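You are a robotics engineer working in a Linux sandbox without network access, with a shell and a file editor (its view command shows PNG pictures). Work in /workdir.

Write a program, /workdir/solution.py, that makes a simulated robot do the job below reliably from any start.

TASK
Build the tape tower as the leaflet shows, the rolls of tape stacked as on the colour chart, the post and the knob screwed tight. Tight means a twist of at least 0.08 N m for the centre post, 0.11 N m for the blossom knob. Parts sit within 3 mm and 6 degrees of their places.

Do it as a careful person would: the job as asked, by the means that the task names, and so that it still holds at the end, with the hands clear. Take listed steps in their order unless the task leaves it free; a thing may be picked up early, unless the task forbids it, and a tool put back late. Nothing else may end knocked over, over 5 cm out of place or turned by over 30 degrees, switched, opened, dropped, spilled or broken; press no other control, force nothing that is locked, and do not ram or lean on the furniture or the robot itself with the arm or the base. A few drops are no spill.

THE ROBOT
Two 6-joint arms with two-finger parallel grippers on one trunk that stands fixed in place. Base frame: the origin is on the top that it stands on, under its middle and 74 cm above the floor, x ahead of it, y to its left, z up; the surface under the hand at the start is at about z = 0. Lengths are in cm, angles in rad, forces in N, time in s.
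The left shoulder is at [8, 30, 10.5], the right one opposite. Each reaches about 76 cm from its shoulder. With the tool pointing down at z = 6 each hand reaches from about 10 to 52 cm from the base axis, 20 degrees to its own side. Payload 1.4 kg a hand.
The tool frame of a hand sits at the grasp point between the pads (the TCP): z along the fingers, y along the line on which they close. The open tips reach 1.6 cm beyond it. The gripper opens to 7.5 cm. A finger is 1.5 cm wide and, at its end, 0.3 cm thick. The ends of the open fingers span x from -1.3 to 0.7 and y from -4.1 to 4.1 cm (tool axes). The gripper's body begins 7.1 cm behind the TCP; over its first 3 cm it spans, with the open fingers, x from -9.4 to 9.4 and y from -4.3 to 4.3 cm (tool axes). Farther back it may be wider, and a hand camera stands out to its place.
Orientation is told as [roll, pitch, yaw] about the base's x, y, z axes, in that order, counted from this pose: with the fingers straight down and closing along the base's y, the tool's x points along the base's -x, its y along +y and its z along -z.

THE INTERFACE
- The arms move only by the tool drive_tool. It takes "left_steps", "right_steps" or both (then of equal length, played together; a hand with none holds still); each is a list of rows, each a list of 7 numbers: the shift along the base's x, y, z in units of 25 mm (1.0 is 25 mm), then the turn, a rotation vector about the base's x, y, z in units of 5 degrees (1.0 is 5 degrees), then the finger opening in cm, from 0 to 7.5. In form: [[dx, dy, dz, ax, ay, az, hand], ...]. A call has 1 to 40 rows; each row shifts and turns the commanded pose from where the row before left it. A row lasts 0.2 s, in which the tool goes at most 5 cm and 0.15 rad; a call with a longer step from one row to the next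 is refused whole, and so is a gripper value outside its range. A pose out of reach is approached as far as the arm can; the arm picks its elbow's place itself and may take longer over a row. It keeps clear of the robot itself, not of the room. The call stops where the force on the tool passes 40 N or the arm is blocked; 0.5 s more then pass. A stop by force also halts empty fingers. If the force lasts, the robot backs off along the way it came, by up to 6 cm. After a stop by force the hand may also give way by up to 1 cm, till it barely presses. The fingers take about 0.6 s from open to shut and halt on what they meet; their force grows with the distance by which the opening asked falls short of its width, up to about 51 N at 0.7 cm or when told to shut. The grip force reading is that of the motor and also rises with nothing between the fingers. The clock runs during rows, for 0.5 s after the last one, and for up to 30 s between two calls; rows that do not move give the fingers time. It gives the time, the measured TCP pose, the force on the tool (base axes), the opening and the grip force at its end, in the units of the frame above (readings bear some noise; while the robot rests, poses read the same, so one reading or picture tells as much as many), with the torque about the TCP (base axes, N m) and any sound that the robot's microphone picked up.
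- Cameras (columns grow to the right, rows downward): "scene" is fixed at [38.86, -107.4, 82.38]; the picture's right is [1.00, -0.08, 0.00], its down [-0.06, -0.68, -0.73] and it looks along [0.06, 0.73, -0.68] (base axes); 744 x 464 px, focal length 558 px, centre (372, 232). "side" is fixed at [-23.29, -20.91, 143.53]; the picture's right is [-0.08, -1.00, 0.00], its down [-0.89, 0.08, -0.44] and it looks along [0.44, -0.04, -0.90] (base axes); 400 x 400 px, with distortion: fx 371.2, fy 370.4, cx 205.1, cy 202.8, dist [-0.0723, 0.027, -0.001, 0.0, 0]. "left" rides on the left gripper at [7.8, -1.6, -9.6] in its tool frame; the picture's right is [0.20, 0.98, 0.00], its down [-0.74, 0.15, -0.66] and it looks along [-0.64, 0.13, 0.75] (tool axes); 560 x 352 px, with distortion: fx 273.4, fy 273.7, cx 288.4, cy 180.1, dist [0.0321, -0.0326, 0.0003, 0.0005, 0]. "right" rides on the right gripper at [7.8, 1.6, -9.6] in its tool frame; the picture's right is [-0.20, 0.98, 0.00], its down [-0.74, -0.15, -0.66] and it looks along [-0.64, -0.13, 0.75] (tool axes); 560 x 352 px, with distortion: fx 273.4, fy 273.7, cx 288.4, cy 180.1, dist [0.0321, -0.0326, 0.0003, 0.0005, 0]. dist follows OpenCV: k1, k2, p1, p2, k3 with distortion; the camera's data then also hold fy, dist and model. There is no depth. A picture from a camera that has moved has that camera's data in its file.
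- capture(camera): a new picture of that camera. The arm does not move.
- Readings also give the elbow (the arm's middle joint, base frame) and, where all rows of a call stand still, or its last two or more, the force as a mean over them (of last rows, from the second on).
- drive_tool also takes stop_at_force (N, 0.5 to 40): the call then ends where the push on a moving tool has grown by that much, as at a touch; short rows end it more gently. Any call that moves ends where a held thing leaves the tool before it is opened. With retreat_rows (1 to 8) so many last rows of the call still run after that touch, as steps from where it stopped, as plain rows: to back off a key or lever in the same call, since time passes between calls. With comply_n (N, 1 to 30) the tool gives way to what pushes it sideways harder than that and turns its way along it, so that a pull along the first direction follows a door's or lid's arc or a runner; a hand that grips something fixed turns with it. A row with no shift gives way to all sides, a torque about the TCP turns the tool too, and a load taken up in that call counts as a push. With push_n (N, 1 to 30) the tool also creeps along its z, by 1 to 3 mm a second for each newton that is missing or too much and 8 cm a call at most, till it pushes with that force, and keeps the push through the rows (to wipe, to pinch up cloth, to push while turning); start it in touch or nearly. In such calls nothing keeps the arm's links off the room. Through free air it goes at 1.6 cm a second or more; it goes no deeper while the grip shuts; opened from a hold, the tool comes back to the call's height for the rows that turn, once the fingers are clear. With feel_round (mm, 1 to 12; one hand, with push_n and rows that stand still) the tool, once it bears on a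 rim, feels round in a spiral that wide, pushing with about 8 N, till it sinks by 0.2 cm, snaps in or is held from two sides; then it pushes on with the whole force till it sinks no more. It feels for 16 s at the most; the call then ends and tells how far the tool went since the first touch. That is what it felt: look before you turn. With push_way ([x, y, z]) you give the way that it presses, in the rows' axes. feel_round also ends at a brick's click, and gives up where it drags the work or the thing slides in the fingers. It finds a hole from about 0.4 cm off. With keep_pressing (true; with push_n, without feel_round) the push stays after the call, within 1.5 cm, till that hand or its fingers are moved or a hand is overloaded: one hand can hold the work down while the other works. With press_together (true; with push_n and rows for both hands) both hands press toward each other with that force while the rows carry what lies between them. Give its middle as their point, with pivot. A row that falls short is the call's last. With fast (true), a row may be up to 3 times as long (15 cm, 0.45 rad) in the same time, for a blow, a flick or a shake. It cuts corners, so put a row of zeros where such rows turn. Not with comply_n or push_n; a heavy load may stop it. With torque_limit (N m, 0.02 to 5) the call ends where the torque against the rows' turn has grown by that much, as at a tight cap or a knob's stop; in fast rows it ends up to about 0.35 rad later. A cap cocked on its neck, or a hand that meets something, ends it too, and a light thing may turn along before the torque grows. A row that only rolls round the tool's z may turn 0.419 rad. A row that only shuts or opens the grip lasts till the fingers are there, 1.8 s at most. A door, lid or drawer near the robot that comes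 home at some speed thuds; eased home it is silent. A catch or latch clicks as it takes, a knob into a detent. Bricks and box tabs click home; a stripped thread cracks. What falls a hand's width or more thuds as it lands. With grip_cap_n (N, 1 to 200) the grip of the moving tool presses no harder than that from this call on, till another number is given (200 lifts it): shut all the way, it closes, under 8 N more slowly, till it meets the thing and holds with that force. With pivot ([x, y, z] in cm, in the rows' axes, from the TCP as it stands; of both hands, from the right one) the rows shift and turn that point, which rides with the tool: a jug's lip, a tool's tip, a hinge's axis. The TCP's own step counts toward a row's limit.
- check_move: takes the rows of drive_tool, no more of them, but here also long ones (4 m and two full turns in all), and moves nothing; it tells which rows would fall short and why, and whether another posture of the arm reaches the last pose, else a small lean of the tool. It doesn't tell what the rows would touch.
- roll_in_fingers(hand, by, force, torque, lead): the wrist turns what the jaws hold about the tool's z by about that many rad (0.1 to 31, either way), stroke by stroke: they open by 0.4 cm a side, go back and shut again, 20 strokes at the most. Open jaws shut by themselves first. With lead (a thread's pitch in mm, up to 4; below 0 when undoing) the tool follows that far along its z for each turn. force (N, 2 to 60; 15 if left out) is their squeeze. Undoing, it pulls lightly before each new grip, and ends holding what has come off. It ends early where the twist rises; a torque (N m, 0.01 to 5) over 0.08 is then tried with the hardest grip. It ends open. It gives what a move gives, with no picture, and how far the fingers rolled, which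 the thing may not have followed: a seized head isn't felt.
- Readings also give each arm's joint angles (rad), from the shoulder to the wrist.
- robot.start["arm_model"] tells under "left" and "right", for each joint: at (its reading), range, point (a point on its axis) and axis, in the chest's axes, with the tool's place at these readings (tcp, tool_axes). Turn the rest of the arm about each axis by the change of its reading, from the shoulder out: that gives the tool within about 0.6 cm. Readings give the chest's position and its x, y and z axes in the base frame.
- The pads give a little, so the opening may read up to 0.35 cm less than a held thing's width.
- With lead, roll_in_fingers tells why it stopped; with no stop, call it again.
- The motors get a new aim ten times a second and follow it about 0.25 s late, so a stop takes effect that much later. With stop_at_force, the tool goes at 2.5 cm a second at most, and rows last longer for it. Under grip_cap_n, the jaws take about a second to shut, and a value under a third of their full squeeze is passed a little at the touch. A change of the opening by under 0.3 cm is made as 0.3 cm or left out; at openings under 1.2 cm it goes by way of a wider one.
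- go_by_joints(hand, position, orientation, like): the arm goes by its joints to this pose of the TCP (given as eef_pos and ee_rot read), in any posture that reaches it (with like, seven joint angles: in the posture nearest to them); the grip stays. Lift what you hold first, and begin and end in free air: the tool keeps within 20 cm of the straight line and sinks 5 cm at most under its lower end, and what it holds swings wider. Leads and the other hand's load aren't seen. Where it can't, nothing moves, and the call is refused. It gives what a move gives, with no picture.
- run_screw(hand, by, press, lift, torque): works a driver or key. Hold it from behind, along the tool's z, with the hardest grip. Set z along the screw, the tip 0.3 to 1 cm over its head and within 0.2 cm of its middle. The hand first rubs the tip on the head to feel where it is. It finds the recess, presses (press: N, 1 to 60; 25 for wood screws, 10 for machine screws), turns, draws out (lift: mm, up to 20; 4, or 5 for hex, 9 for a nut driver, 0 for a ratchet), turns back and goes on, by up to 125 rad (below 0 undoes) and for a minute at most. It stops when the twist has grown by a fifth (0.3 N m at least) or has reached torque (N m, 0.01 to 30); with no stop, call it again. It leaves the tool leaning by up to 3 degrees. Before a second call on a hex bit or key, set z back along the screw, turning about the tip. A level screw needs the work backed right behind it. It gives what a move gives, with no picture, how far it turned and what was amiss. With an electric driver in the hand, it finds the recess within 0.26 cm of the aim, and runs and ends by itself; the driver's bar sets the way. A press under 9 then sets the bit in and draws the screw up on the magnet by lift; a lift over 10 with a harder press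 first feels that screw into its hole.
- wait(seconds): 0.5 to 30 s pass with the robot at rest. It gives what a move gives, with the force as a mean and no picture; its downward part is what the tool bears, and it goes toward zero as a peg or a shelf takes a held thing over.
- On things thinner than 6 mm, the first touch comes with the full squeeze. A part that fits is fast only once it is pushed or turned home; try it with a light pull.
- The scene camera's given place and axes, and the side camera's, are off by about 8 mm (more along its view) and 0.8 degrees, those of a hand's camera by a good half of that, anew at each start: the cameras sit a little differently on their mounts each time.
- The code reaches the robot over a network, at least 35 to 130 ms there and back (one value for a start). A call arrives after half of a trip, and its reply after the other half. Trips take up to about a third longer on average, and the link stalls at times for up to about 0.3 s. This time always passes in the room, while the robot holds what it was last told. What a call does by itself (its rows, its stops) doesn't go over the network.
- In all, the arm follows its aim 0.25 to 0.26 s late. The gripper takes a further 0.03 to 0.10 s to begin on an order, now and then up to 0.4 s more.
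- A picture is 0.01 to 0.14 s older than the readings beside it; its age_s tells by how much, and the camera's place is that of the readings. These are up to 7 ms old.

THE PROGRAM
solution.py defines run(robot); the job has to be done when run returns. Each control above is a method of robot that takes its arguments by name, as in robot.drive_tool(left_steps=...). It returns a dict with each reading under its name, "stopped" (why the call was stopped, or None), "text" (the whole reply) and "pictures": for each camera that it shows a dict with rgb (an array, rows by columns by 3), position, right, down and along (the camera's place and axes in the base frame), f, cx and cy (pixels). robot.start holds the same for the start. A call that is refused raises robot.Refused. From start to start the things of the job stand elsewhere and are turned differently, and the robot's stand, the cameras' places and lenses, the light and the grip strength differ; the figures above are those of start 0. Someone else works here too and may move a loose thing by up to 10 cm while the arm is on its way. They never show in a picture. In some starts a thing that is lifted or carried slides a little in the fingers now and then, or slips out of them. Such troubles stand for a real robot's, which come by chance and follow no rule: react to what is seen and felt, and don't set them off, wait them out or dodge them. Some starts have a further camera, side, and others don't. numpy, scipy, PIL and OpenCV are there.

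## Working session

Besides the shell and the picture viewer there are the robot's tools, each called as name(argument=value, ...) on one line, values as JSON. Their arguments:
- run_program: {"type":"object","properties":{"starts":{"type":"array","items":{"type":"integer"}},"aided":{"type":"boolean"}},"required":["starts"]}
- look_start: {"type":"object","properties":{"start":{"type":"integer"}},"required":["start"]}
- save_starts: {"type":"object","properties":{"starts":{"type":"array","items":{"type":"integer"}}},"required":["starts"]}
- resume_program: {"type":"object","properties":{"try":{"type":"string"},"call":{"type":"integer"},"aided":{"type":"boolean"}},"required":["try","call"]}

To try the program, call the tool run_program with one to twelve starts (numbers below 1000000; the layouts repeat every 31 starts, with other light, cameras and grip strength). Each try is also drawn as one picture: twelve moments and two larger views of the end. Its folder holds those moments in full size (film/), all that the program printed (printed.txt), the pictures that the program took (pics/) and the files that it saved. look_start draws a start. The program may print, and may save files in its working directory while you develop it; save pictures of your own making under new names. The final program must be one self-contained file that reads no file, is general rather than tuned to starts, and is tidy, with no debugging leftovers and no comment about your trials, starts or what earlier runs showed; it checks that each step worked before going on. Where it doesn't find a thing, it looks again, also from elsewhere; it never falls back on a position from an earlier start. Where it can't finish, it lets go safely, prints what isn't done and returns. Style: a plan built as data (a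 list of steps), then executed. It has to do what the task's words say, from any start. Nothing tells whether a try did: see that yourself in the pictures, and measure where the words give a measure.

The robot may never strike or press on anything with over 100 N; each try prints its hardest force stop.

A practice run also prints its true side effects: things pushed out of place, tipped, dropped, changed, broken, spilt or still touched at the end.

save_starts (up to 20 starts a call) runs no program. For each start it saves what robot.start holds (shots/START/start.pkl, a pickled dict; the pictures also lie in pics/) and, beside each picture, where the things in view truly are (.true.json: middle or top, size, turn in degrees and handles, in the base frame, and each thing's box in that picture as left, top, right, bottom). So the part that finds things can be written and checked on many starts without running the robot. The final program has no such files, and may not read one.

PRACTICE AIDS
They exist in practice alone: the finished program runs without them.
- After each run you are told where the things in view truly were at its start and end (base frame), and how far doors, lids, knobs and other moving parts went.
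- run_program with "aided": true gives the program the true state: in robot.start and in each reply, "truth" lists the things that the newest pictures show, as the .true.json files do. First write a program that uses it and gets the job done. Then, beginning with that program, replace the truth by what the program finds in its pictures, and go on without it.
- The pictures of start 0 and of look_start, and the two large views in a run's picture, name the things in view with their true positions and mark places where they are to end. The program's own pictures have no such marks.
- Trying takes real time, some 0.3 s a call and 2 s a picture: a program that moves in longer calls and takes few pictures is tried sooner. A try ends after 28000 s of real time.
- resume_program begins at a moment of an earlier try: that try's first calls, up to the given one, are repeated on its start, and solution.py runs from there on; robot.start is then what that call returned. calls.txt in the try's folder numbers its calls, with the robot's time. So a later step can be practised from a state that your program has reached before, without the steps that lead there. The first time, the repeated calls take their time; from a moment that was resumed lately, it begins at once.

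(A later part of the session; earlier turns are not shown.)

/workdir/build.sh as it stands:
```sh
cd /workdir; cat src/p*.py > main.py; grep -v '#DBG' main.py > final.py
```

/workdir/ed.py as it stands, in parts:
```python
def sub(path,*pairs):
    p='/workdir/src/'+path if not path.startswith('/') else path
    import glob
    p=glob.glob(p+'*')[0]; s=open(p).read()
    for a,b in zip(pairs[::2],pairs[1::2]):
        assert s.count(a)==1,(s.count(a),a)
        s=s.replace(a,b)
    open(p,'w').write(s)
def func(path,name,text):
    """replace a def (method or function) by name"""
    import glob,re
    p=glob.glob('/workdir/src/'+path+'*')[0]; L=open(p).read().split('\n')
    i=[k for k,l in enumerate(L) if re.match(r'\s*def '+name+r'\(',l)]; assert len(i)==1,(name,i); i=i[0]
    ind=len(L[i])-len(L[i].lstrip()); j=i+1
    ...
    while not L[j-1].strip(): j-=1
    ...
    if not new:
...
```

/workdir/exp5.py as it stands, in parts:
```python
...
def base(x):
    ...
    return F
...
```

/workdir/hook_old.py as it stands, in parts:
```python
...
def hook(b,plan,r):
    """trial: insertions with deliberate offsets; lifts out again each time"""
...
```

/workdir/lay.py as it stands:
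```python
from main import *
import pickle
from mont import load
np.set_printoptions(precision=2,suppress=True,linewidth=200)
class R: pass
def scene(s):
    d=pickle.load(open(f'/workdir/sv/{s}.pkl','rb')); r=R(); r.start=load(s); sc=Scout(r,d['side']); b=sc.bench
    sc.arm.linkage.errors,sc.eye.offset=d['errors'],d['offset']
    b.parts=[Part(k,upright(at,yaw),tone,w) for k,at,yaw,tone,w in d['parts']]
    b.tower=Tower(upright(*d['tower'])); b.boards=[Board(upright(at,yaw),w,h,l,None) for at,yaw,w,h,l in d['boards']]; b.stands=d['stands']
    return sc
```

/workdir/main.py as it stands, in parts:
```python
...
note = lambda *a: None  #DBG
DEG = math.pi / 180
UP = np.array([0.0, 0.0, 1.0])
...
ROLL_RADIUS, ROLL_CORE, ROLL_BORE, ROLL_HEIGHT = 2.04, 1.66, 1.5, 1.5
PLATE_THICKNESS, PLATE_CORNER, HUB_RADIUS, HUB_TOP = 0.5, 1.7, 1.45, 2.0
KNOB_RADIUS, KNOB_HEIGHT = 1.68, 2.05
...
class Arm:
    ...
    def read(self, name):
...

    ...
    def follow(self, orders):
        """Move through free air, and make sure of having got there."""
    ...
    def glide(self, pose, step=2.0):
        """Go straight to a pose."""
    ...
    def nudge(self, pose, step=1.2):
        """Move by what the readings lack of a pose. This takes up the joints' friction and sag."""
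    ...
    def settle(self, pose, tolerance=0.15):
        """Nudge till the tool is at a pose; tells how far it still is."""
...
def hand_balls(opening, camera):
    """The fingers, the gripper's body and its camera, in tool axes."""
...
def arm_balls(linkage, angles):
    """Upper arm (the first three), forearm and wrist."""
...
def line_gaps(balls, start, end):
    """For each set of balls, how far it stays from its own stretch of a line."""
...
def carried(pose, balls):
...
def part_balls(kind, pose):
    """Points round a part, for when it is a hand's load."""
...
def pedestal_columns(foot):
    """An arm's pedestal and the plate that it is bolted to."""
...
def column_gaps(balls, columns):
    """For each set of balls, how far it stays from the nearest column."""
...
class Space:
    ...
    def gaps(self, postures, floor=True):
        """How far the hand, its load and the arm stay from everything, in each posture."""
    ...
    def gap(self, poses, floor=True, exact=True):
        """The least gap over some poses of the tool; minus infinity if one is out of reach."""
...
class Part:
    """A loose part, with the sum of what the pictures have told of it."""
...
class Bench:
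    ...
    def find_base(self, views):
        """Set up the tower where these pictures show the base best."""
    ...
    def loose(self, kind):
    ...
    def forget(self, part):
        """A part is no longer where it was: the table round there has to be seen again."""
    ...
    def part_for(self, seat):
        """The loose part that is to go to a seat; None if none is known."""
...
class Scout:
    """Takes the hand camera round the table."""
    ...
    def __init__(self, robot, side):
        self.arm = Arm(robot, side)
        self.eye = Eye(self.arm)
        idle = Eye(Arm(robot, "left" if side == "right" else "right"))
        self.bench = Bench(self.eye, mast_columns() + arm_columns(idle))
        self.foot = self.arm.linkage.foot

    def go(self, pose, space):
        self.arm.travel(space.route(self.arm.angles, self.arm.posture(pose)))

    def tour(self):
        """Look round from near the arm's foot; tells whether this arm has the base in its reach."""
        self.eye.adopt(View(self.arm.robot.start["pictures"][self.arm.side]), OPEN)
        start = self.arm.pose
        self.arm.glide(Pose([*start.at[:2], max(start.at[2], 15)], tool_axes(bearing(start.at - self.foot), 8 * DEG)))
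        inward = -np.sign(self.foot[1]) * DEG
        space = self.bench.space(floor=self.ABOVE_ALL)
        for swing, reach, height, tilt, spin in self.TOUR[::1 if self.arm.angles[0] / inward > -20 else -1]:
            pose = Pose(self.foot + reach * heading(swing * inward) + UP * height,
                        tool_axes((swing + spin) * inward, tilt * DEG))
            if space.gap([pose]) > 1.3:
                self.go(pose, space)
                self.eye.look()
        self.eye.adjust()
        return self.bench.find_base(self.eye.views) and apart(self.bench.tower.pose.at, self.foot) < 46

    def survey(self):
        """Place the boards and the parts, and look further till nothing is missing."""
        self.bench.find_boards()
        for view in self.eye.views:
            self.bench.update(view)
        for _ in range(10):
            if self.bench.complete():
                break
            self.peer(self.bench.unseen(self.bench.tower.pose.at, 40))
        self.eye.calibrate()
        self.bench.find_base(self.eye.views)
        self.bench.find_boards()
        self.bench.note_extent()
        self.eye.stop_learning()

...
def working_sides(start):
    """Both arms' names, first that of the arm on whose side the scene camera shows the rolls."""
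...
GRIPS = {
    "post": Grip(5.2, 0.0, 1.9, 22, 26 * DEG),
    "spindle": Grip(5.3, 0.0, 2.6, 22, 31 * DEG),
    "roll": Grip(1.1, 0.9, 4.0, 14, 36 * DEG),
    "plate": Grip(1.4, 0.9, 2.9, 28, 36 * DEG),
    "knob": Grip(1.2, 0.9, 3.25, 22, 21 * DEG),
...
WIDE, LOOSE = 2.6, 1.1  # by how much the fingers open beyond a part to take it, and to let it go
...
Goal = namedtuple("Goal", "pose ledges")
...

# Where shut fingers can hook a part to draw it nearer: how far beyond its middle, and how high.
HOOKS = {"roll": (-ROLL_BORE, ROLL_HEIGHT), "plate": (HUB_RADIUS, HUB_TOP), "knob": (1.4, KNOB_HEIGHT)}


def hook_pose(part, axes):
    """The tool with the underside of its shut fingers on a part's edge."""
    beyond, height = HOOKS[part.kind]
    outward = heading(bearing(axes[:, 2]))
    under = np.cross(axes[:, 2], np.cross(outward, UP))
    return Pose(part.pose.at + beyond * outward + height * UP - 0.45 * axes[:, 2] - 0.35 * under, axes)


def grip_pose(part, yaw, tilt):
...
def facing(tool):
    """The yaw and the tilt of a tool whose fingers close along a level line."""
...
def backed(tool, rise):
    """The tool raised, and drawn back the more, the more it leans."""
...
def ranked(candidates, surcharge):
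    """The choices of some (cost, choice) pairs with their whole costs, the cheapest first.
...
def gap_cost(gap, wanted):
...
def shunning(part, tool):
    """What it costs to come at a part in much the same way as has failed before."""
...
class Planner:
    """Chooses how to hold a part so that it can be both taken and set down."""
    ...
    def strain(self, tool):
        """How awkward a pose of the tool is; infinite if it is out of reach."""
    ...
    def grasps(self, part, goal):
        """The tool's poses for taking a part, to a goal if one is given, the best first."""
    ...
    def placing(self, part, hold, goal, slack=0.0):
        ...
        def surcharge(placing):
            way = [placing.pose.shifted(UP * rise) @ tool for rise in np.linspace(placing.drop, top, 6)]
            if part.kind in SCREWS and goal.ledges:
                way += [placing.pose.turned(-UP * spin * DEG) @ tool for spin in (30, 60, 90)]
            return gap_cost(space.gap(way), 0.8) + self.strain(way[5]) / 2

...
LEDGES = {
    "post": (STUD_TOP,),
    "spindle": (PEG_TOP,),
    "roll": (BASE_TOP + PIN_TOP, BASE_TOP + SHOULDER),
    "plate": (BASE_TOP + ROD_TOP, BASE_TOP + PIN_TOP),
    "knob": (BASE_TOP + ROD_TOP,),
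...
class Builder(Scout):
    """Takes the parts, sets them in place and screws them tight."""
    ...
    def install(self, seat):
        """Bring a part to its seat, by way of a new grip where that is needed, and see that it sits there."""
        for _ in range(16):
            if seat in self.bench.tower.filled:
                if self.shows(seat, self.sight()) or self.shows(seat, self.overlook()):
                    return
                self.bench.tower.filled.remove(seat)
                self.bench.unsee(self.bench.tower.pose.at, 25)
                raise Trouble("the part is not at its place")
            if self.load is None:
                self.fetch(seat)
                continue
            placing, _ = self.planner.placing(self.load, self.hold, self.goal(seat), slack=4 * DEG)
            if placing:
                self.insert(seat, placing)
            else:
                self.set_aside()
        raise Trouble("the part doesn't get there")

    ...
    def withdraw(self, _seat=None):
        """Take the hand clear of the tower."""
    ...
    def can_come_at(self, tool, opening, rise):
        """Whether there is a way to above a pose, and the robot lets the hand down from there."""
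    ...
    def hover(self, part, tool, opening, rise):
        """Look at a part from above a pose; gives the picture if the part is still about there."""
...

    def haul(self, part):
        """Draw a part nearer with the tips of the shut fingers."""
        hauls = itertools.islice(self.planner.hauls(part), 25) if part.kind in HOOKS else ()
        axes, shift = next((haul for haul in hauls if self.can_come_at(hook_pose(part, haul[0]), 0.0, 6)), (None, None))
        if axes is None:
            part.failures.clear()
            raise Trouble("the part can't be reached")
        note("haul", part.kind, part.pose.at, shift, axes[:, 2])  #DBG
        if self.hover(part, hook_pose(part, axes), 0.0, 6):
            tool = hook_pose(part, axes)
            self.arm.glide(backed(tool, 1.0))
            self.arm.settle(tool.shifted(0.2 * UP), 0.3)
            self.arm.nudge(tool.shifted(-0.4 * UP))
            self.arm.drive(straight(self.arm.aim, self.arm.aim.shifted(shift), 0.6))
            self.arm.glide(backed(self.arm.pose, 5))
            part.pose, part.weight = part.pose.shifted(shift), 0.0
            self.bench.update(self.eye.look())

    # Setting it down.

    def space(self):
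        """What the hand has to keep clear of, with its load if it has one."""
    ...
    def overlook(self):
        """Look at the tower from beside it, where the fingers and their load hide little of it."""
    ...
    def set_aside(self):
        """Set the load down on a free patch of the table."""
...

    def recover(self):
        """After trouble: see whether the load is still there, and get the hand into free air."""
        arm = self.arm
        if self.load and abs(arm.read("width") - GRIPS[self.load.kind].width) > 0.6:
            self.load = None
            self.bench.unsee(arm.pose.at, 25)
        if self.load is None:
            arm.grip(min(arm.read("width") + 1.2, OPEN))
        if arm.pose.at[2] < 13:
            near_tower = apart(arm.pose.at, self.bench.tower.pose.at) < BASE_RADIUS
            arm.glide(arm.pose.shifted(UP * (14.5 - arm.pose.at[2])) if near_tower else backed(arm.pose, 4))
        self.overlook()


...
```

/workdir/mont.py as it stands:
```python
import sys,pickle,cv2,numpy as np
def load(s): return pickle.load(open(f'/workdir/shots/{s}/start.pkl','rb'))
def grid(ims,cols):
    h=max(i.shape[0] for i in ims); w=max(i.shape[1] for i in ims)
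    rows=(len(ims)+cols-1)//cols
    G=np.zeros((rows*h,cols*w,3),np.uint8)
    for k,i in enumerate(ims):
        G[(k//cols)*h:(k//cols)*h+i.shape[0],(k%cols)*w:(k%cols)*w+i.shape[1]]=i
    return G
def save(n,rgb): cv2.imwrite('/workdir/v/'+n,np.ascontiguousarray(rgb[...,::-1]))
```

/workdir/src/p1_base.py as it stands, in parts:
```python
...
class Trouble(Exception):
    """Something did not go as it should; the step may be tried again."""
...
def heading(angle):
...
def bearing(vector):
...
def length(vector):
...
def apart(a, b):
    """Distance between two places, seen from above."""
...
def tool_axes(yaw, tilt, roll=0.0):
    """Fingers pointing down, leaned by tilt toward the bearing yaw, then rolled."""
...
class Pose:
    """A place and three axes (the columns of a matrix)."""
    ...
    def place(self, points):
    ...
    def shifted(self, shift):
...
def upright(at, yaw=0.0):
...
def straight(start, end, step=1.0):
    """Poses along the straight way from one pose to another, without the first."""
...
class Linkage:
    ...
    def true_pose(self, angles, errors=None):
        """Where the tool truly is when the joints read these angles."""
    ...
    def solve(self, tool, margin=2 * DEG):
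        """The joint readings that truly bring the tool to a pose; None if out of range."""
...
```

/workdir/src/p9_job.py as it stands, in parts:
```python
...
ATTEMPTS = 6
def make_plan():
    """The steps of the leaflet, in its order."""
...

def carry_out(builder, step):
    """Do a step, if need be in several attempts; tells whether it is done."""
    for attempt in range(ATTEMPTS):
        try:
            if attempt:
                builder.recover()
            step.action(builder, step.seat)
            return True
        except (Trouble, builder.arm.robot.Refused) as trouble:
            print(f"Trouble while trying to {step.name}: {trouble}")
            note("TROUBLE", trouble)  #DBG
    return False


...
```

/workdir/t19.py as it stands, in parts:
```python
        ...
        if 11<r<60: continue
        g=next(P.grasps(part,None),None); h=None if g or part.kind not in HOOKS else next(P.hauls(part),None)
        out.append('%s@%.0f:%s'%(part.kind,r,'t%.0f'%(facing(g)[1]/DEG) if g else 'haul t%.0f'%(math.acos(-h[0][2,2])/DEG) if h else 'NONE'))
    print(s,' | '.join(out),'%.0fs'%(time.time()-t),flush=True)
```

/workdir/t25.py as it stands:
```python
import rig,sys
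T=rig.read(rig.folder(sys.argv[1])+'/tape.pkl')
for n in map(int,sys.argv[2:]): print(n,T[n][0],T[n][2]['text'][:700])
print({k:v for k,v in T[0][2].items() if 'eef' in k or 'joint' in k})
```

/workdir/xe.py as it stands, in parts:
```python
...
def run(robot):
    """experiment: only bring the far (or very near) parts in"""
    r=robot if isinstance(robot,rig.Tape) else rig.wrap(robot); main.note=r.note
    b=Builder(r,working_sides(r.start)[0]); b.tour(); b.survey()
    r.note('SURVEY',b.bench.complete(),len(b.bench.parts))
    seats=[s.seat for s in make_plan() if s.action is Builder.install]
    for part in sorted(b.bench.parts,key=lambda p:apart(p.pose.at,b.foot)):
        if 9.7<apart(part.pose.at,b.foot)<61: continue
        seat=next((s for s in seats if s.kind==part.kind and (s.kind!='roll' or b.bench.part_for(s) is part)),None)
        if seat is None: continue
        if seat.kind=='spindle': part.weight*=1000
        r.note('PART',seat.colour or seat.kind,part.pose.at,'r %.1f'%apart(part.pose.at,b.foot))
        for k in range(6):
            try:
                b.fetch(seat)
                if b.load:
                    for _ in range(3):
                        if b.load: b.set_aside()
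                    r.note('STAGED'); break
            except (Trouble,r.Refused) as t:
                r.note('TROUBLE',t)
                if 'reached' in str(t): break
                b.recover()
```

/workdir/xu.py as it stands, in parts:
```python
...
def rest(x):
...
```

```bash
cd /workdir && cat > /tmp/e.py <<'EOF'
from ed import *
sub('p7','''# Where shut fingers can hook a part to draw it nearer: how far beyond its middle, and how high.
HOOKS = {"roll": (-ROLL_BORE, ROLL_HEIGHT), "plate": (HUB_RADIUS, HUB_TOP), "knob": (1.4, KNOB_HEIGHT)}
''','''# An edge by which shut fingers can draw a part nearer: how far beyond its middle it is,
# how high, and the longest pull on it. A roll that is pulled by its bore tips easily.
Hook = namedtuple("Hook", "beyond height pull")
HOOKS = {
    "roll": (Hook(ROLL_RADIUS + 0.3, ROLL_HEIGHT, 20.0), Hook(-ROLL_BORE + 0.3, ROLL_HEIGHT, 5.0)),
    "plate": (Hook(HUB_RADIUS, HUB_TOP - 0.2, 20.0),),
    "knob": (Hook(KNOB_RADIUS, KNOB_HEIGHT - 0.2, 20.0),),
}
''',
'''            return gap_cost(space.gap(way), 0.8) + self.strain(way[5]) / 2''',
'''            return gap_cost(space.gap(way, floor=False), 0.8) + self.strain(way[5]) / 2''')
func('p7','hook_pose','''
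def hook_pose(part, hook, axes):
    """The tool with the underside of its shut fingers at a part's edge."""
    outward = heading(bearing(axes[:, 2]))
    under = np.cross(axes[:, 2], np.cross(outward, UP))
    edge = part.pose.at + hook.beyond * outward + hook.height * UP
    return Pose(edge + axes @ [0.3, 0, -0.45] - 0.35 * under, axes)
''')
func('p7','hauls','''
    def hauls(self, part, hook):
        """The tool's poses for hooking a part, each with the shift that draws it nearer, the best first."""
        space, outward = self.bench.space(part, opening=0.0, floor=part.pose.at[2]), bearing(part.pose.at - self.linkage.foot)
        distance = np.clip(apart(part.pose.at, self.linkage.foot) - 59, 5, hook.pull)

        def surcharge(haul):
            tool, shift = haul
            way = [backed(tool, rise) for rise in (3, 6)] + [tool.shifted(shift * share) for share in np.linspace(0, 1, 6)]
            swept = np.array([part_balls(part.kind, part.pose.shifted(shift * share)) for share in np.linspace(0.2, 1, 8)])
            return (gap_cost(space.gap(way, floor=False), 1.4) + gap_cost(space.gap(way), 0.5)
                    + min(3, gap_cost(column_gaps(swept, space.columns).min(), 1.5)))

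        hauls = [(hook_pose(part, hook, tool_axes(yaw, tilt * DEG, roll * DEG)), -distance * heading(yaw))
                 for yaw in outward + np.arange(-45, 46, 15) * DEG for tilt in range(30, 71, 5) for roll in (-90, 90)]
        costs = [self.strain(tool) + shunning(part, tool) for tool, _ in hauls]
        return (haul for haul, _ in ranked(zip(costs, hauls), surcharge))
''')
func('p8','haul','''
    def haul(self, part):
        """Draw a part nearer with the tips of the shut fingers."""
        arm, expected = self.arm, part.pose.at
        hauls = (haul for hook in HOOKS.get(part.kind, ()) for haul in itertools.islice(self.planner.hauls(part, hook), 25))
        tool, shift = next((haul for haul in hauls if self.can_come_at(haul[0], 0.0, 6)), (None, None))
        if tool is None:
            part.failures.clear()
            raise Trouble("the part can't be reached")
        note("haul", part.kind, part.pose.at, shift, tool.axes[:, 2], tool.at - part.pose.at)  #DBG
        if self.hover(part, tool, 0.0, 6):
            tool = tool.shifted(part.pose.at - expected)
            arm.glide(backed(tool, 1.0))
            arm.settle(tool, 0.3)
            for pose in straight(tool, tool.shifted(shift), 1.0):
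                arm.nudge(pose)
                note("drag", arm.pose.at - pose.at, arm.read("force"))  #DBG
            arm.glide(backed(arm.pose, 5))
            self.bench.forget(part)
            self.bench.last_loss = part.pose.at + shift
''')
sub('p6','''        start = self.arm.pose
        self.arm.glide(Pose([*start.at[:2], max(start.at[2], 15)], tool_axes(bearing(start.at - self.foot), 8 * DEG)))
''','''        self.arm.glide(self.lookout)
''','''        self.foot = self.arm.linkage.foot

''','''        self.foot = self.arm.linkage.foot
        self.rest = self.arm.reading
        self.lookout = Pose([*self.rest.at[:2], max(self.rest.at[2], 15)], tool_axes(bearing(self.rest.at - self.foot), 8 * DEG))

''','''    def survey(self):
''','''    def stand_down(self):
        """Go back to where the arm stood at first."""
        self.go(self.lookout, self.bench.space())
        self.arm.follow(straight(self.arm.aim, self.rest, 2.0))

    def survey(self):
''')
sub('p8','''    def recover(self):''','''    def give_up(self):
        """Set down what the hand holds, and take it clear."""
        self.recover()
        for _ in range(4):
            if self.load:
                self.set_aside()
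        self.withdraw()

    def recover(self):''')
s=open('/workdir/src/p9_job.py').read()
s=s[:s.index('def carry_out')]+'''def attempted(robot, name, action, *arguments):
    """Whether an action goes through without trouble."""
    try:
        action(*arguments)
    except (Trouble, robot.Refused) as trouble:
        print(f"Trouble while trying to {name}: {trouble}")
        note("TROUBLE", name, trouble)  #DBG
        return False
    return True


def get_ready(robot):
    """Look round with one arm after the other; gives the builder that has the base in reach, or None."""
    for side in 2 * working_sides(robot.start):
        builder = Builder(robot, side)
        if attempted(robot, f"look round with the {side} arm", builder.survey):
            return builder
        attempted(robot, f"take the {side} arm back", builder.stand_down)
    return None


def carry_out(builder, step):
    """Do a step, if need be in several attempts; tells whether it is done."""
    robot = builder.arm.robot
    for _ in range(ATTEMPTS):
        if attempted(robot, step.name, step.action, builder, step.seat):
            return True
        attempted(robot, "get the hand into free air", builder.recover)
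    return False


def execute(builder, plan):
    """Work through a plan; gives the steps that are left undone."""
    for done, step in enumerate(plan):
        if not carry_out(builder, step):
            attempted(builder.arm.robot, "let go safely", builder.give_up)
            return plan[done:]
        note("DONE", step.name)  #DBG
    return []


def run(robot):
    plan = make_plan()
    builder = get_ready(robot)
    undone = execute(builder, plan) if builder else plan
    for step in undone:
        print("Not done:", step.name)
    if not undone:
        print("The tape tower is built.")
'''
open('/workdir/src/p9_job.py','w').write(s)
sub('p6','''        """Look round from near the arm's foot; tells whether this arm has the base in its reach."""''','''        """Look round from near the arm's foot, and find the base."""''',
'''        return self.bench.find_base(self.eye.views) and apart(self.bench.tower.pose.at, self.foot) < 46
''','''        if not self.bench.find_base(self.eye.views) or apart(self.bench.tower.pose.at, self.foot) > 46:
            raise Trouble("the base is not within this arm's reach")
''','''        """Place the boards and the parts, and look further till nothing is missing."""
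''','''        """Place the base, the boards and the parts, and look further till nothing is missing."""
        self.tour()
''')
sub('p8','''        self.overlook()


''' if False else '''    def give_up(self):
        """Set down what the hand holds, and take it clear."""
        self.recover()
''','''    def give_up(self):
        """Set down what the hand holds, and take it clear."""
''')
EOF
PYTHONPATH=/workdir python3 /tmp/e.py && sh build.sh && sed -i 's/b.tour(); b.survey()/b.survey()/' xe.py && sed -i 's/next(P.hauls(part),None)/next((x for k in HOOKS[part.kind] for x in P.hauls(part,k)),None)/; s/h\[0\]\[2,2\])\/DEG)/h[0].axes[2,2])\/DEG)+" d%.0f"%length(h[1])/' t19.py && export OMP_NUM_THREADS=1 OPENBLAS_NUM_THREADS=1 && python3 t19.py $(seq 0 30); nproc
```

```text
0 plate@65:t45 0s
1 plate@64:t45 0s
2 plate@64:t45 | roll@65:haul t55 d6 0s
3  0s
4 knob@64:t45 0s
5 spindle@9:t-20 0s
6 roll@10:t-5 0s
7 roll@66:haul t50 d7 0s
8 knob@62:t40 0s
9 roll@66:t45 | spindle@74:NONE 0s
10 plate@61:t35 | roll@62:haul t50 d5 0s
11 roll@66:haul t55 d7 0s
12 roll@64:t45 | roll@63:t40 0s
13 roll@69:haul t55 d10 0s
14 plate@67:haul t50 d8 | roll@63:t40 1s
15  0s
16 roll@10:t-5 0s
17 roll@9:t-10 0s
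18 spindle@65:t45 | roll@61:haul t45 d5 | roll@76:NONE 0s
19  0s
20 plate@67:haul t55 d8 0s
21 roll@10:t-5 0s
22 plate@63:t40 | roll@60:t35 0s
23 knob@60:t35 0s
24  0s
25 plate@61:t35 | roll@65:t45 0s
26  0s
27 roll@64:t45 | roll@70:haul t50 d5 | roll@66:t45 1s
28 roll@69:haul t55 d10 0s
29 plate@69:haul t60 d10 0s
30 roll@67:haul t60 d8 0s
1
```

```bash
cd /workdir && export OMP_NUM_THREADS=1 OPENBLAS_NUM_THREADS=1 && cat > t29.py <<'EOF'
from lay import *
for s,k in ((27,0),(18,0),(18,1)):
    sc=scene(s); b=sc.bench; P=Planner(b)
    part=max(b.loose('roll'),key=lambda p:apart(p.pose.at,sc.foot)); print(s,k,part.pose.at,apart(part.pose.at,sc.foot),sc.arm.linkage.errors/DEG)
    out=bearing(part.pose.at-sc.foot); sp=b.space(part,opening=0.,floor=part.pose.at[2])
    for roll in (-115,-90,-60,60,90,115):
        row=[]
        for tilt in range(45,81,5):
            tool=hook_pose(part,HOOKS['roll'][k],tool_axes(out,tilt*DEG,roll*DEG))
            a=sc.arm.linkage.solve(tool,0); 
            row.append('  -   -   -  ' if a is None else '%4.0f %4.1f %4.1f'%(a[2]/DEG,sp.gaps([a])[0],sp.gaps([a],False)[0]))
        print(roll,' | '.join(row))
L=sc.arm.linkage; print(L.links,L.hand,L.shoulder,L.limits/DEG)
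EOF
python3 t29.py
```

```text
27 0 [74.49 43.89 -0.  ] 69.8993553768538 [ -0.13   0.29  -1.06  -0.67  -1.21   0.18   0.12   0.19   0.22  -0.54 -17.99]
-115   -   -   -   |   15  0.7  1.1 |   30 -0.1  0.0 |   39 -1.0 -0.9 |   45 -1.8 -1.4 |   48 -2.6 -1.4 |   51 -3.5 -1.5 |   51 -4.2 -1.5
-90   -   -   -   |   -   -   -   |   18  0.9  1.2 |   32  0.6  0.6 |   40 -0.3 -0.3 |   45 -0.9 -0.9 |   49 -1.1 -1.1 |   50 -1.2 -1.1
-60   -   -   -   |   -   -   -   |   -   -   -   |   20  0.7  1.2 |   33  0.6  0.6 |   41 -0.3 -0.3 |   46 -1.2 -1.2 |   49 -1.6 -1.6
60   -   -   -   |   -   -   -   |   -   -   -   |   20  0.1  0.8 |   33 -1.0  0.7 |   41 -2.0 -0.4 |   46 -3.0 -1.3 |   49 -4.0 -1.8
90   -   -   -   |   -   -   -   |   18  0.9  0.9 |   32  0.2  0.2 |   40 -0.5 -0.5 |   45 -1.2 -1.2 |   49 -1.8 -1.8 |   50 -1.4 -1.4
115   -   -   -   |   15  0.3  0.3 |   30 -0.3 -0.3 |   39 -1.0 -1.0 |   45 -1.8 -1.5 |   48 -2.6 -1.6 |   50 -3.5 -1.7 |   51 -4.2 -1.7
18 0 [81.36 35.06 -0.  ] 75.51814009391308 [  0.28   0.21   2.27  -0.19  -2.4    0.38   0.13   0.34  -0.16  -1.02 -25.96]
-115   -   -   -   |   -   -   -   |   -   -   -   |   -   -   -   |   -   -   -   |   -   -   -   |   -   -   -   |   -   -   -  
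-90   -   -   -   |   -   -   -   |   -   -   -   |   -   -   -   |   -   -   -   |   -   -   -   |   -   -   -   |   -   -   -  
-60   -   -   -   |   -   -   -   |   -   -   -   |   -   -   -   |   -   -   -   |   -   -   -   |   -   -   -   |   -   -   -  
60   -   -   -   |   -   -   -   |   -   -   -   |   -   -   -   |   -   -   -   |   -   -   -   |   -   -   -   |   -   -   -  
90   -   -   -   |   -   -   -   |   -   -   -   |   -   -   -   |   -   -   -   |   -   -   -   |   -   -   -   |   -   -   -  
115   -   -   -   |   -   -   -   |   -   -   -   |   -   -   -   |   -   -   -   |   -   -   -   |   -   -   -   |   -   -   -  
18 1 [81.36 35.06 -0.  ] 75.51814009391308 [  0.28   0.21   2.27  -0.19  -2.4    0.38   0.13   0.34  -0.16  -1.02 -25.96]
-115   -   -   -   |   -   -   -   |   -   -   -   |   20 -2.4 -2.4 |   30 -2.1 -2.1 |   35 -2.7 -2.2 |   38 -3.5 -2.2 |   39 -4.2 -2.4
-90   -   -   -   |   -   -   -   |   -   -   -   |   -   -   -   |   22 -2.2 -2.2 |   31 -2.2 -2.2 |   35 -2.3 -2.3 |   38 -2.3 -2.3
-60   -   -   -   |   -   -   -   |   -   -   -   |   -   -   -   |   -   -   -   |   24 -2.4 -2.4 |   32 -2.6 -2.6 |   37 -2.3 -2.3
60   -   -   -   |   -   -   -   |   -   -   -   |   -   -   -   |   -   -   -   |   24 -2.0 -1.1 |   32 -3.0 -1.3 |   37 -4.0 -2.1
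90   -   -   -   |   -   -   -   |   -   -   -   |   -   -   -   |   22 -1.3 -1.3 |   30 -1.2 -1.2 |   35 -2.2 -2.2 |   38 -2.4 -2.4
115   -   -   -   |   -   -   -   |   -   -   -   |   20 -2.3 -2.3 |   30 -2.2 -2.2 |   35 -2.7 -2.1 |   38 -3.5 -2.1 |   39 -4.2 -2.1
[26.400215908208025, 25.22473785790449, 7.397449025477452] [ 4.4  -0.   16.63] (2.000099997500125, np.float64(10.51)) [[-173.    148.  ]
 [ -88.    118.  ]
 [ -11.77  161.23]
 [ -74.24  101.76]
 [ -88.     88.  ]
 [-118.    118.  ]]
```

```bash
cd /workdir && export OMP_NUM_THREADS=1 OPENBLAS_NUM_THREADS=1 && cat > t30.py <<'EOF'
from lay import *
import sys,time
for s in map(int,sys.argv[1:]):
    sc=scene(s); b=sc.bench; P=Planner(b); out=[]; t=time.time()
    if s==5: b.parts.append(Part('spindle',upright([13.7,34.6,0])))
    for st in make_plan():
        if st.action is not Builder.install: continue
        seat=st.seat; part=b.part_for(seat)
        if part is None: out.append('MISSING '+seat.kind); b.tower.filled.append(seat); continue
        r=apart(part.pose.at,sc.foot); goal=Goal(b.tower.place(seat),[h-seat.height for h in LEDGES[seat.kind]])
        if next(P.grasps(part,goal),None) is None:
            g=next(P.grasps(part,None),None)
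            h=None if g else next((x for k in HOOKS.get(part.kind,()) for x in P.hauls(part,k)),None)
            out.append('%s@%.0f:%s'%(seat.colour or part.kind,r,'t%.0f'%(facing(g)[1]/DEG) if g else 'haul t%.0f d%.0f %s'%(math.acos(-h[0].axes[2,2])/DEG,length(h[1]),'BORE' if apart(h[0].at,sc.foot)<r else '') if h else 'NONE'))
        b.parts.remove(part); b.tower.filled.append(seat)
    print(s,' | '.join(out),'%.0fs'%(time.time()-t),flush=True)
EOF
python3 t30.py $(seq 0 30)
```

```text
0 plate@65:t45 5s
1 plate@64:t45 6s
2 pink@65:haul t55 d6  | plate@64:t45 5s
3 knob@57:t30 4s
4 knob@64:t45 7s
5  6s
6  5s
7 purple@66:haul t55 d7  4s
8 knob@62:t40 5s
9 spindle@74:NONE | yellow@66:t45 5s
10 pink@62:haul t50 d5  6s
11 brown@66:haul t55 d7  6s
12 white@63:t40 | pink@64:t45 6s
13 green@69:haul t55 d10  7s
14 teal@63:t40 | plate@67:haul t55 d8  5s
15  6s
16  4s
17 yellow@9:NONE 6s
18 spindle@65:t45 | yellow@76:haul t65 d5 BORE | grey@61:haul t45 d5  4s
19  5s
20 plate@67:haul t55 d8  5s
21  5s
22 plate@63:t40 5s
23 knob@60:t35 5s
24  4s
25 green@65:t45 5s
26  5s
27 red@64:t45 | black@66:t45 | purple@70:haul t65 d11  4s
28 blue@69:haul t55 d10  4s
29 plate@69:haul t60 d10  4s
30 orange@67:haul t60 d8  5s
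```

```bash
cd /workdir && export OMP_NUM_THREADS=1 OPENBLAS_NUM_THREADS=1 && cat > t31.py <<'EOF'
from lay import *
import sys
def parts_of(sp,a):
    L=sp.linkage; hand=carried(L.true_pose(a),sp.hand)[None]; arm=arm_balls(L,a)[None]; foot=L.foot
    return (line_gaps(hand,arm[:,0,:3],arm[:,2,:3])[0]-5, line_gaps(hand,foot,foot+7*UP)[0]-5.7, min(column_gaps(hand,sp.columns+pedestal_columns(foot)[1:])[0],column_gaps(arm[:,1:],sp.columns)[0]),(hand[0,:,2]-hand[0,:,3]).min())
s=int(sys.argv[1]); sc=scene(s); b=sc.bench; P=Planner(b)
if s==5: b.parts.append(Part('spindle',upright([13.7,34.6,0]),None,1e9))
for st in make_plan():
    if st.action is not Builder.install: continue
    seat=st.seat; part=b.part_for(seat); r=apart(part.pose.at,sc.foot)
    if r<11:
        print(seat,part.pose.at,b.tower.pose.at,sc.foot)
        sp=b.space(part,opening=GRIPS[part.kind].width+WIDE); rad=bearing(part.pose.at-sc.foot)
        for spin in range(-90,91,15):
            row=[]
            for tilt in (-55,-45,-35,-25,-15,-5):
                a=sc.arm.linkage.solve(grip_pose(part,rad+spin*DEG,tilt*DEG))
                row.append(' '*19 if a is None else '%4.1f %4.1f %4.1f %4.1f'%parts_of(sp,a))
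            print('%4d'%spin,' | '.join(row))
    b.parts.remove(part); b.tower.filled.append(seat)
EOF
python3 t31.py 17; python3 t31.py 5; python3 t25.py 035.5 200 | head -20; grep -c check_move runs/035_start5/trace.txt
```

```text
Seat(kind='roll', peg=0, height=5.0, colour='yellow') [13.8  25.33  0.  ] [27.46 30.11 -0.  ] [ 5.99 30.    0.  ]
 -90 -1.5 -0.5 -1.5 -2.2 | -1.2 -0.8 -0.7 -0.1 | -0.6 -1.3 -0.1  0.2 | -1.5 -1.8  0.3  0.2 | -2.0 -2.2  0.3  0.3 | -2.1 -2.4  0.4  0.4
 -75 -1.1 -0.3 -1.5 -2.2 | -1.3 -0.3 -1.1 -0.1 | -1.1 -0.3 -0.1  0.2 | -0.7 -0.5 -0.0  0.2 | -1.4 -1.2 -0.0  0.3 | -2.1 -1.9  0.2  0.4
 -60 -0.8 -0.0 -1.5 -2.2 | -1.3 -0.0 -0.9 -0.1 | -1.6 -0.0  0.1  0.2 | -1.7 -0.0  0.2  0.2 | -1.4  0.0  0.2  0.3 | -1.1 -0.7  0.2  0.4
 -45 -0.5  0.6 -1.4 -2.2 | -1.2  0.6 -0.6 -0.1 | -1.9  0.6  0.1  0.2 | -2.6  0.6  0.1  0.2 | -2.9  0.6  0.1  0.3 | -2.6 -0.4  0.2  0.4
 -30 -0.2  1.4 -1.5 -2.2 | -1.0  1.4 -0.1 -0.1 | -2.0  1.4  0.4  0.2 | -3.1  1.5  0.4  0.2 | -4.2  0.1  0.4  0.3 | -4.6 -1.4  0.5  0.4
 -15  0.1  2.3 -0.3 -2.2 | -0.7  2.3 -0.2 -0.1 | -1.8  2.3  0.4  0.2 | -3.1  1.8  1.1  0.2 | -4.7  0.0  1.1  0.3 | -6.3 -1.8  1.1  0.4
   0  0.5  3.2 -1.1 -2.2 | -0.3  3.2 -1.0 -0.1 | -1.3  3.2 -0.0  0.2 | -2.6  2.1  0.7  0.2 | -4.0  0.3  1.4  0.3 | -5.3 -1.5  1.5  0.4
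  15  0.8  2.3 -2.1 -2.2 |  0.2  2.3 -2.1 -0.1 | -0.7  2.3 -0.1  0.2 | -1.7  2.4 -0.0  0.2 | -2.7  0.9 -0.1  0.3 | -3.4 -0.7 -0.1  0.4
  30  1.2  1.4 -4.3 -2.2 |  0.6  1.4 -3.2 -0.1 |  0.0  1.4 -1.0  0.2 | -0.7  1.5 -0.8  0.2 | -1.2  1.5 -0.8  0.3 | -1.4  0.6 -0.8  0.4
  45  1.4  0.6 -3.2 -2.2 |  1.1  0.6 -3.4 -0.1 |  0.8  0.6 -2.7  0.2 |  0.5  0.6 -1.9  0.2 |  0.3  0.7 -1.7  0.3 |  0.2  0.7 -1.3  0.4
  60  1.6 -0.0 -4.3 -2.2 |  1.5 -0.0 -3.5 -0.1 |  1.5 -0.0 -4.0  0.2 |  1.0 -0.0 -2.9  0.2 | -0.1  0.0 -1.9  0.3 | -1.1 -0.7 -1.3  0.4
  75  1.7 -0.3 -2.4 -2.2 |  1.8 -0.3 -2.3 -0.1 |  0.7 -0.3 -2.7  0.2 | -0.4 -0.5 -1.8  0.2 | -1.4 -1.2 -1.6  0.3 | -2.1 -1.9 -1.3  0.4
  90  1.6 -0.5 -2.1 -2.2 |  0.4 -0.8 -2.1 -0.1 | -0.6 -1.3 -0.6  0.2 | -1.5 -1.8 -0.6  0.2 | -2.0 -2.2 -0.5  0.3 | -2.1 -2.4 -0.5  0.4
Seat(kind='spindle', peg=0, height=2.0, colour=None) [13.7 34.6  0. ] [28.91 30.1  -0.  ] [ 6.   30.02  0.  ]
 -90 -1.8 -0.4 -0.5  1.5 | -1.6 -0.5  1.4  3.4 | -2.1 -0.6  3.1  3.7 | -2.4 -0.7  3.2  3.6 | -2.5 -0.7  3.2  3.6 | -2.8 -0.7  3.1  3.7
 -75 -1.9  0.1 -0.8  1.5 | -1.5  0.1  0.1  3.4 | -1.0  0.1  2.0  3.7 | -1.6 -0.0  2.5  3.6 | -2.2 -0.3  3.4  3.6 | -2.7 -0.6  3.4  3.7
 -60 -1.8 -0.0 -0.9  1.5 | -1.8  0.0 -0.5  3.4 | -1.7  0.1 -0.9  3.7 | -1.4  0.2  0.8  3.6 | -1.1  0.3  3.6  3.6 | -1.9  0.0  3.8  3.7
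 -45 -1.7  0.2 -3.5  1.5 | -2.0  0.2 -1.8  3.4 | -2.2  0.4 -0.6  3.7 | -2.4  0.5  1.2  3.6 | -2.4  0.7  4.0  3.6 | -2.2  0.9  4.3  3.7
 -30 -1.5  0.7 -0.5  1.5 | -2.0  0.8  0.5  3.4 | -2.5  0.9  1.3  3.7 | -3.1  1.1  2.3  3.6 | -3.6  1.3  3.5  3.6 | -4.0  1.6  4.2  3.7
 -15 -1.3  1.4 -0.5  1.5 | -1.7  1.5  1.4  3.4 | -2.4  1.6  3.3  3.7 | -3.2  1.8  3.8  3.6 | -4.1  2.0  3.7  3.6 | -5.2  1.3  3.7  3.7
   0 -0.9  2.1 -0.8  1.5 | -1.3  2.2  0.8  3.4 | -1.9  2.4  3.4  3.7 | -2.7  2.5  3.6  3.6 | -3.6  2.7  3.5  3.6 | -4.5  1.5  3.5  3.7
  15 -0.4  1.4  0.2  1.5 | -0.7  1.5  1.4  3.4 | -1.2  1.6  3.2  3.7 | -1.7  1.8  3.3  3.6 | -2.3  2.0  3.2  3.6 | -2.8  2.1  3.2  3.7
  30  0.1  0.7  3.1  1.5 | -0.1  0.8  3.0  3.4 | -0.3  0.9  3.0  3.7 | -0.6  1.1  3.0  3.6 | -0.8  1.3  3.1  3.6 | -0.9  1.6  3.0  3.7
  45  0.6  0.2  2.3  1.5 |  0.6  0.2  2.9  3.4 |  0.6  0.4  2.9  3.7 |  0.6  0.5  2.9  3.6 |  0.2  0.7  2.9  3.6 | -0.5  0.9  3.0  3.7
  60  1.0 -0.0  1.6  1.5 |  0.9  0.0  3.0  3.4 |  0.3  0.1  2.9  3.7 | -0.3  0.2  2.8  3.6 | -1.1  0.3  2.9  3.6 | -1.8  0.0  2.9  3.7
  75  0.3  0.1  1.7  1.5 | -0.3  0.1  3.1  3.4 | -0.9  0.1  3.1  3.7 | -1.6 -0.0  3.0  3.6 | -2.2 -0.3  2.9  3.6 | -2.8 -0.6  2.9  3.7
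  90 -1.0 -0.4  1.5  1.5 | -1.6 -0.5  3.0  3.4 | -2.1 -0.6  3.3  3.7 | -2.4 -0.7  3.2  3.6 | -2.6 -0.7  3.1  3.6 | -2.8 -0.7  3.1  3.7Traceback (most recent call last):
  File "/workdir/t25.py", line 2, in <module>
    T=rig.read(rig.folder(sys.argv[1])+'/tape.pkl')
  File "/workdir/rig.py", line 8, in read
    with open(path,'rb') as f:
         ~~~~^^^^^^^^^^^
FileNotFoundError: [Errno 2] No such file or directory: '/workdir/runs/035_start5/tape.pkl'
grep: runs/035_start5/trace.txt: No such file or directory
```

```bash
cd /workdir && cat xk.py; ls runs/035_start5; head -c 3000 runs/035_start5/printed.txt
```

```text
import sys; sys.path.insert(0,'/workdir')
from main import *
import pickle
def run(robot):
    sc=Scout(robot,'left'); arm=sc.arm; b=sc.bench; out=[]
    arm.glide(Pose([*arm.pose.at[:2],20],tool_axes(0,8*DEG)))
    sc.go(Pose([24,42,14],tool_axes(40*DEG,-5*DEG)),b.space())
    at=np.array([13.7,34.6,0]); radial=bearing(at-sc.foot)
    for h,depth,op in ((5.3,0,5.2),(5.3,.9,3.6),(2.5,.9,3.6)):
      for spin in range(-120,121,15):
        for tilt in range(-60,21,10):
            ax=tool_axes(radial+spin*DEG,tilt*DEG); tool=Pose(at+UP*h-depth*ax[:,2],ax); a=arm.linkage.solve(tool)
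            if a is None: continue
            g=b.space(opening=op).gaps([a],floor=False)[0]
            if g<-5: continue
            arm.opening=op
            try: t=robot.check_move(**arm.steps([arm.order(tool.shifted(heading(radial)*6+UP*2)),arm.order(tool)]))['text']
            except (robot.Refused,Trouble) as e: t='REF '+str(e)
            out.append((h,depth,op,spin,tilt,g,t))
    pickle.dump(out,open('keep.pkl','wb'))
calls.txt
film
film.png
keep.pkl
pics
printed.txt
solution.py
```

```bash
cd /workdir && export OMP_NUM_THREADS=1 OPENBLAS_NUM_THREADS=1 && cat > t32.py <<'EOF'
from lay import *
import re
D=pickle.load(open('runs/035_start5/keep.pkl','rb')); r=R(); r.start=load(5); sc=Scout(r,'left'); L=sc.arm.linkage; b=sc.bench
at=np.array([13.7,34.6,0]); radial=bearing(at-sc.foot)
print(set(re.sub(r'[-\d.]+','N',d[-1])[:170] for d in D))
rows=[]
for h,depth,op,spin,tilt,g,t in D:
    ax=tool_axes(radial+spin*DEG,tilt*DEG); tool=Pose(at+UP*h-depth*ax[:,2],ax); a=L.solve(tool)
    hb=hand_balls(op,tuple(sc.eye.given.at)); hand=carried(tool,hb); arm=arm_balls(L,a); foot=L.foot
    f=(hb[:,3]==0); cam=np.arange(len(hb))==len(hb)-1; rest=~f&~cam
    G=lambda m,p,q:line_gaps(hand[m][None],p[None],q[None])[0]
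    up=(arm[0,:3],arm[2,:3]); ped=(foot,foot+7*UP)
    rows.append(('short' not in t,h,op,spin,tilt,G(cam,*up),G(f,*up),G(rest,*up),G(cam,*ped),G(f,*ped),G(rest,*ped),hand[cam][0,2]))
A=np.array(rows,float); ok=A[:,0]>0
print(ok.sum(),len(A)); print('min over ok',A[ok,5:].min(0))
for r in A[ok]: print(r[1:].round(1))
m=(A[:,5:11]>A[ok,5:11].min(0)).all(1)&~ok; print(m.sum())
EOF
python3 t32.py
```

```text
{'REF out of reach', "left hand would fall short: row N (row N: the arm would meet the robot's body; short by N cm and N rad; no clear posture reaches the last pose from here)", "left hand would fall short: row N (row N: the arm would meet the robot's body; short by N cm and N rad; no clear posture reaches the last pose from here; it does with the", 'every row is in reach', 'left hand would fall short: row N (row N: joint N at its end (N is at the shoulder); short by N cm and N rad; another posture of the arm reaches the last pose)', 'left hand would fall short: row N, N (row N: joint N at its end (N is at the shoulder); short by N cm and N rad; no clear posture reaches the last pose from here)', "left hand would fall short: row N, N (row N: the arm would meet the robot's body; short by N cm and N rad; no clear posture reaches the last pose from here)"}
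44 179
min over ok [ 3.35  5.64  6.36 10.01  5.84  9.26 14.93]
[  5.3   5.2 -45.  -60.    3.5   6.8   7.1  13.6   5.8  12.2  17.3]
[  5.3   5.2 -30.  -60.    3.7   7.    7.5  14.2   6.3  13.3  17.3]
[  5.3   5.2 -30.  -50.    3.4   7.2   7.1  13.1   6.4  12.8  17.9]
[  5.3   5.2 -15.  -60.    4.    7.5   7.8  14.7   7.   14.2  17.3]
[  5.3   5.2 -15.  -50.    3.6   7.7   7.4  13.5   7.1  13.7  17.9]
[  5.3   5.2   0.  -60.    4.4   8.1   8.   15.    7.8  14.5  17.3]
[  5.3   5.2   0.  -50.    4.    8.3   7.6  13.8   7.9  14.   17.9]
[  5.3   5.2   0.  -40.    3.5   8.5   7.1  12.4   8.   13.3  18.2]
[  5.3   5.2  15.  -60.    4.8   7.5   8.2  15.1   7.   14.2  17.3]
[  5.3   5.2  30.  -60.    5.2   7.    8.3  15.1   6.3  13.3  17.3]
[  5.3   3.6 -75.  -50.    3.5   5.8   6.4  12.4   6.7   9.8  18.5]
[  5.3   3.6 -60.  -50.    3.5   6.8   6.8  13.    6.7  11.2  18.5]
[  5.3   3.6 -60.  -40.    3.5   6.3   6.6  12.2   6.7  10.7  18.9]
[  5.3   3.6 -60.  -30.    3.7   5.6   6.4  11.5   6.7  10.2  18.8]
[  5.3   3.6 -45.  -60.    3.8   7.2   7.5  14.5   6.9  13.   17.7]
[  5.3   3.6 -45.  -50.    3.6   7.2   7.2  13.5   6.9  12.5  18.5]
[  5.3   3.6 -30.  -50.    3.7   7.4   7.5  14.    7.3  13.6  18.5]
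[  5.3   3.6 -15.  -50.    4.    7.8   7.8  14.4   7.8  14.4  18.5]
[  5.3   3.6 -15.  -40.    3.5   7.9   7.2  13.1   7.8  13.8  18.9]
[  5.3   3.6   0.  -50.    4.4   8.2   8.   14.7   8.3  14.8  18.5]
[  5.3   3.6   0.  -40.    3.9   8.3   7.5  13.3   8.3  14.1  18.9]
[  5.3   3.6  15.  -50.    4.8   7.8   8.2  14.8   7.8  14.4  18.5]
[  5.3   3.6  15.  -40.    4.4   7.9   7.7  13.6   7.8  13.8  18.9]
[  5.3   3.6  15.  -30.    3.9   7.8   7.1  12.2   7.9  13.   18.8]
[  5.3   3.6  15.  -20.    3.4   7.5   6.4  10.8   7.9  12.1  18.4]
[  5.3   3.6  45.  -60.    5.8   7.2   8.6  15.7   6.9  13.   17.7]
[  2.5   3.6 -75.  -60.    3.5   7.9   6.8  11.    6.7   9.9  14.9]
[  2.5   3.6 -75.  -50.    3.5   7.    6.4  10.3   6.7   9.3  15.7]
[  2.5   3.6 -60.  -60.    3.9   8.8   7.5  12.    6.7  11.5  14.9]
[  2.5   3.6 -60.  -50.    3.6   8.1   7.   11.    6.7  10.8  15.7]
[  2.5   3.6 -45.  -60.    4.3   9.3   8.   12.8   6.9  12.9  14.9]
[  2.5   3.6 -45.  -50.    3.8   9.    7.5  11.6   6.9  12.1  15.7]
[  2.5   3.6 -30.  -60.    4.6   9.5   8.4  13.5   7.3  14.   14.9]
[  2.5   3.6 -30.  -50.    4.    9.5   7.8  12.2   7.3  13.3  15.7]
[  2.5   3.6 -15.  -60.    4.9   9.8   8.7  14.1   7.8  14.9  14.9]
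[  2.5   3.6 -15.  -50.    4.3   9.9   8.1  12.6   7.8  14.1  15.7]
[  2.5   3.6 -15.  -40.    3.5   9.7   7.3  11.    7.8  13.2  16.1]
[  2.5   3.6   0.  -60.    5.3  10.1   8.9  14.4   8.3  15.2  14.9]
[  2.5   3.6   0.  -50.    4.7  10.2   8.4  12.9   8.3  14.4  15.7]
[  2.5   3.6   0.  -40.    3.9  10.1   7.6  11.3   8.3  13.5  16.1]
[  2.5   3.6  15.  -60.    5.6   9.8   9.1  14.5   7.8  14.9  14.9]
[  2.5   3.6  15.  -50.    5.1   9.9   8.6  13.1   7.8  14.1  15.7]
[  2.5   3.6  15.  -40.    4.5   9.7   7.8  11.6   7.8  13.2  16.1]
[  2.5   3.6  15.  -30.    3.7   9.2   6.9  10.    7.9  12.2  16. ]
39
```

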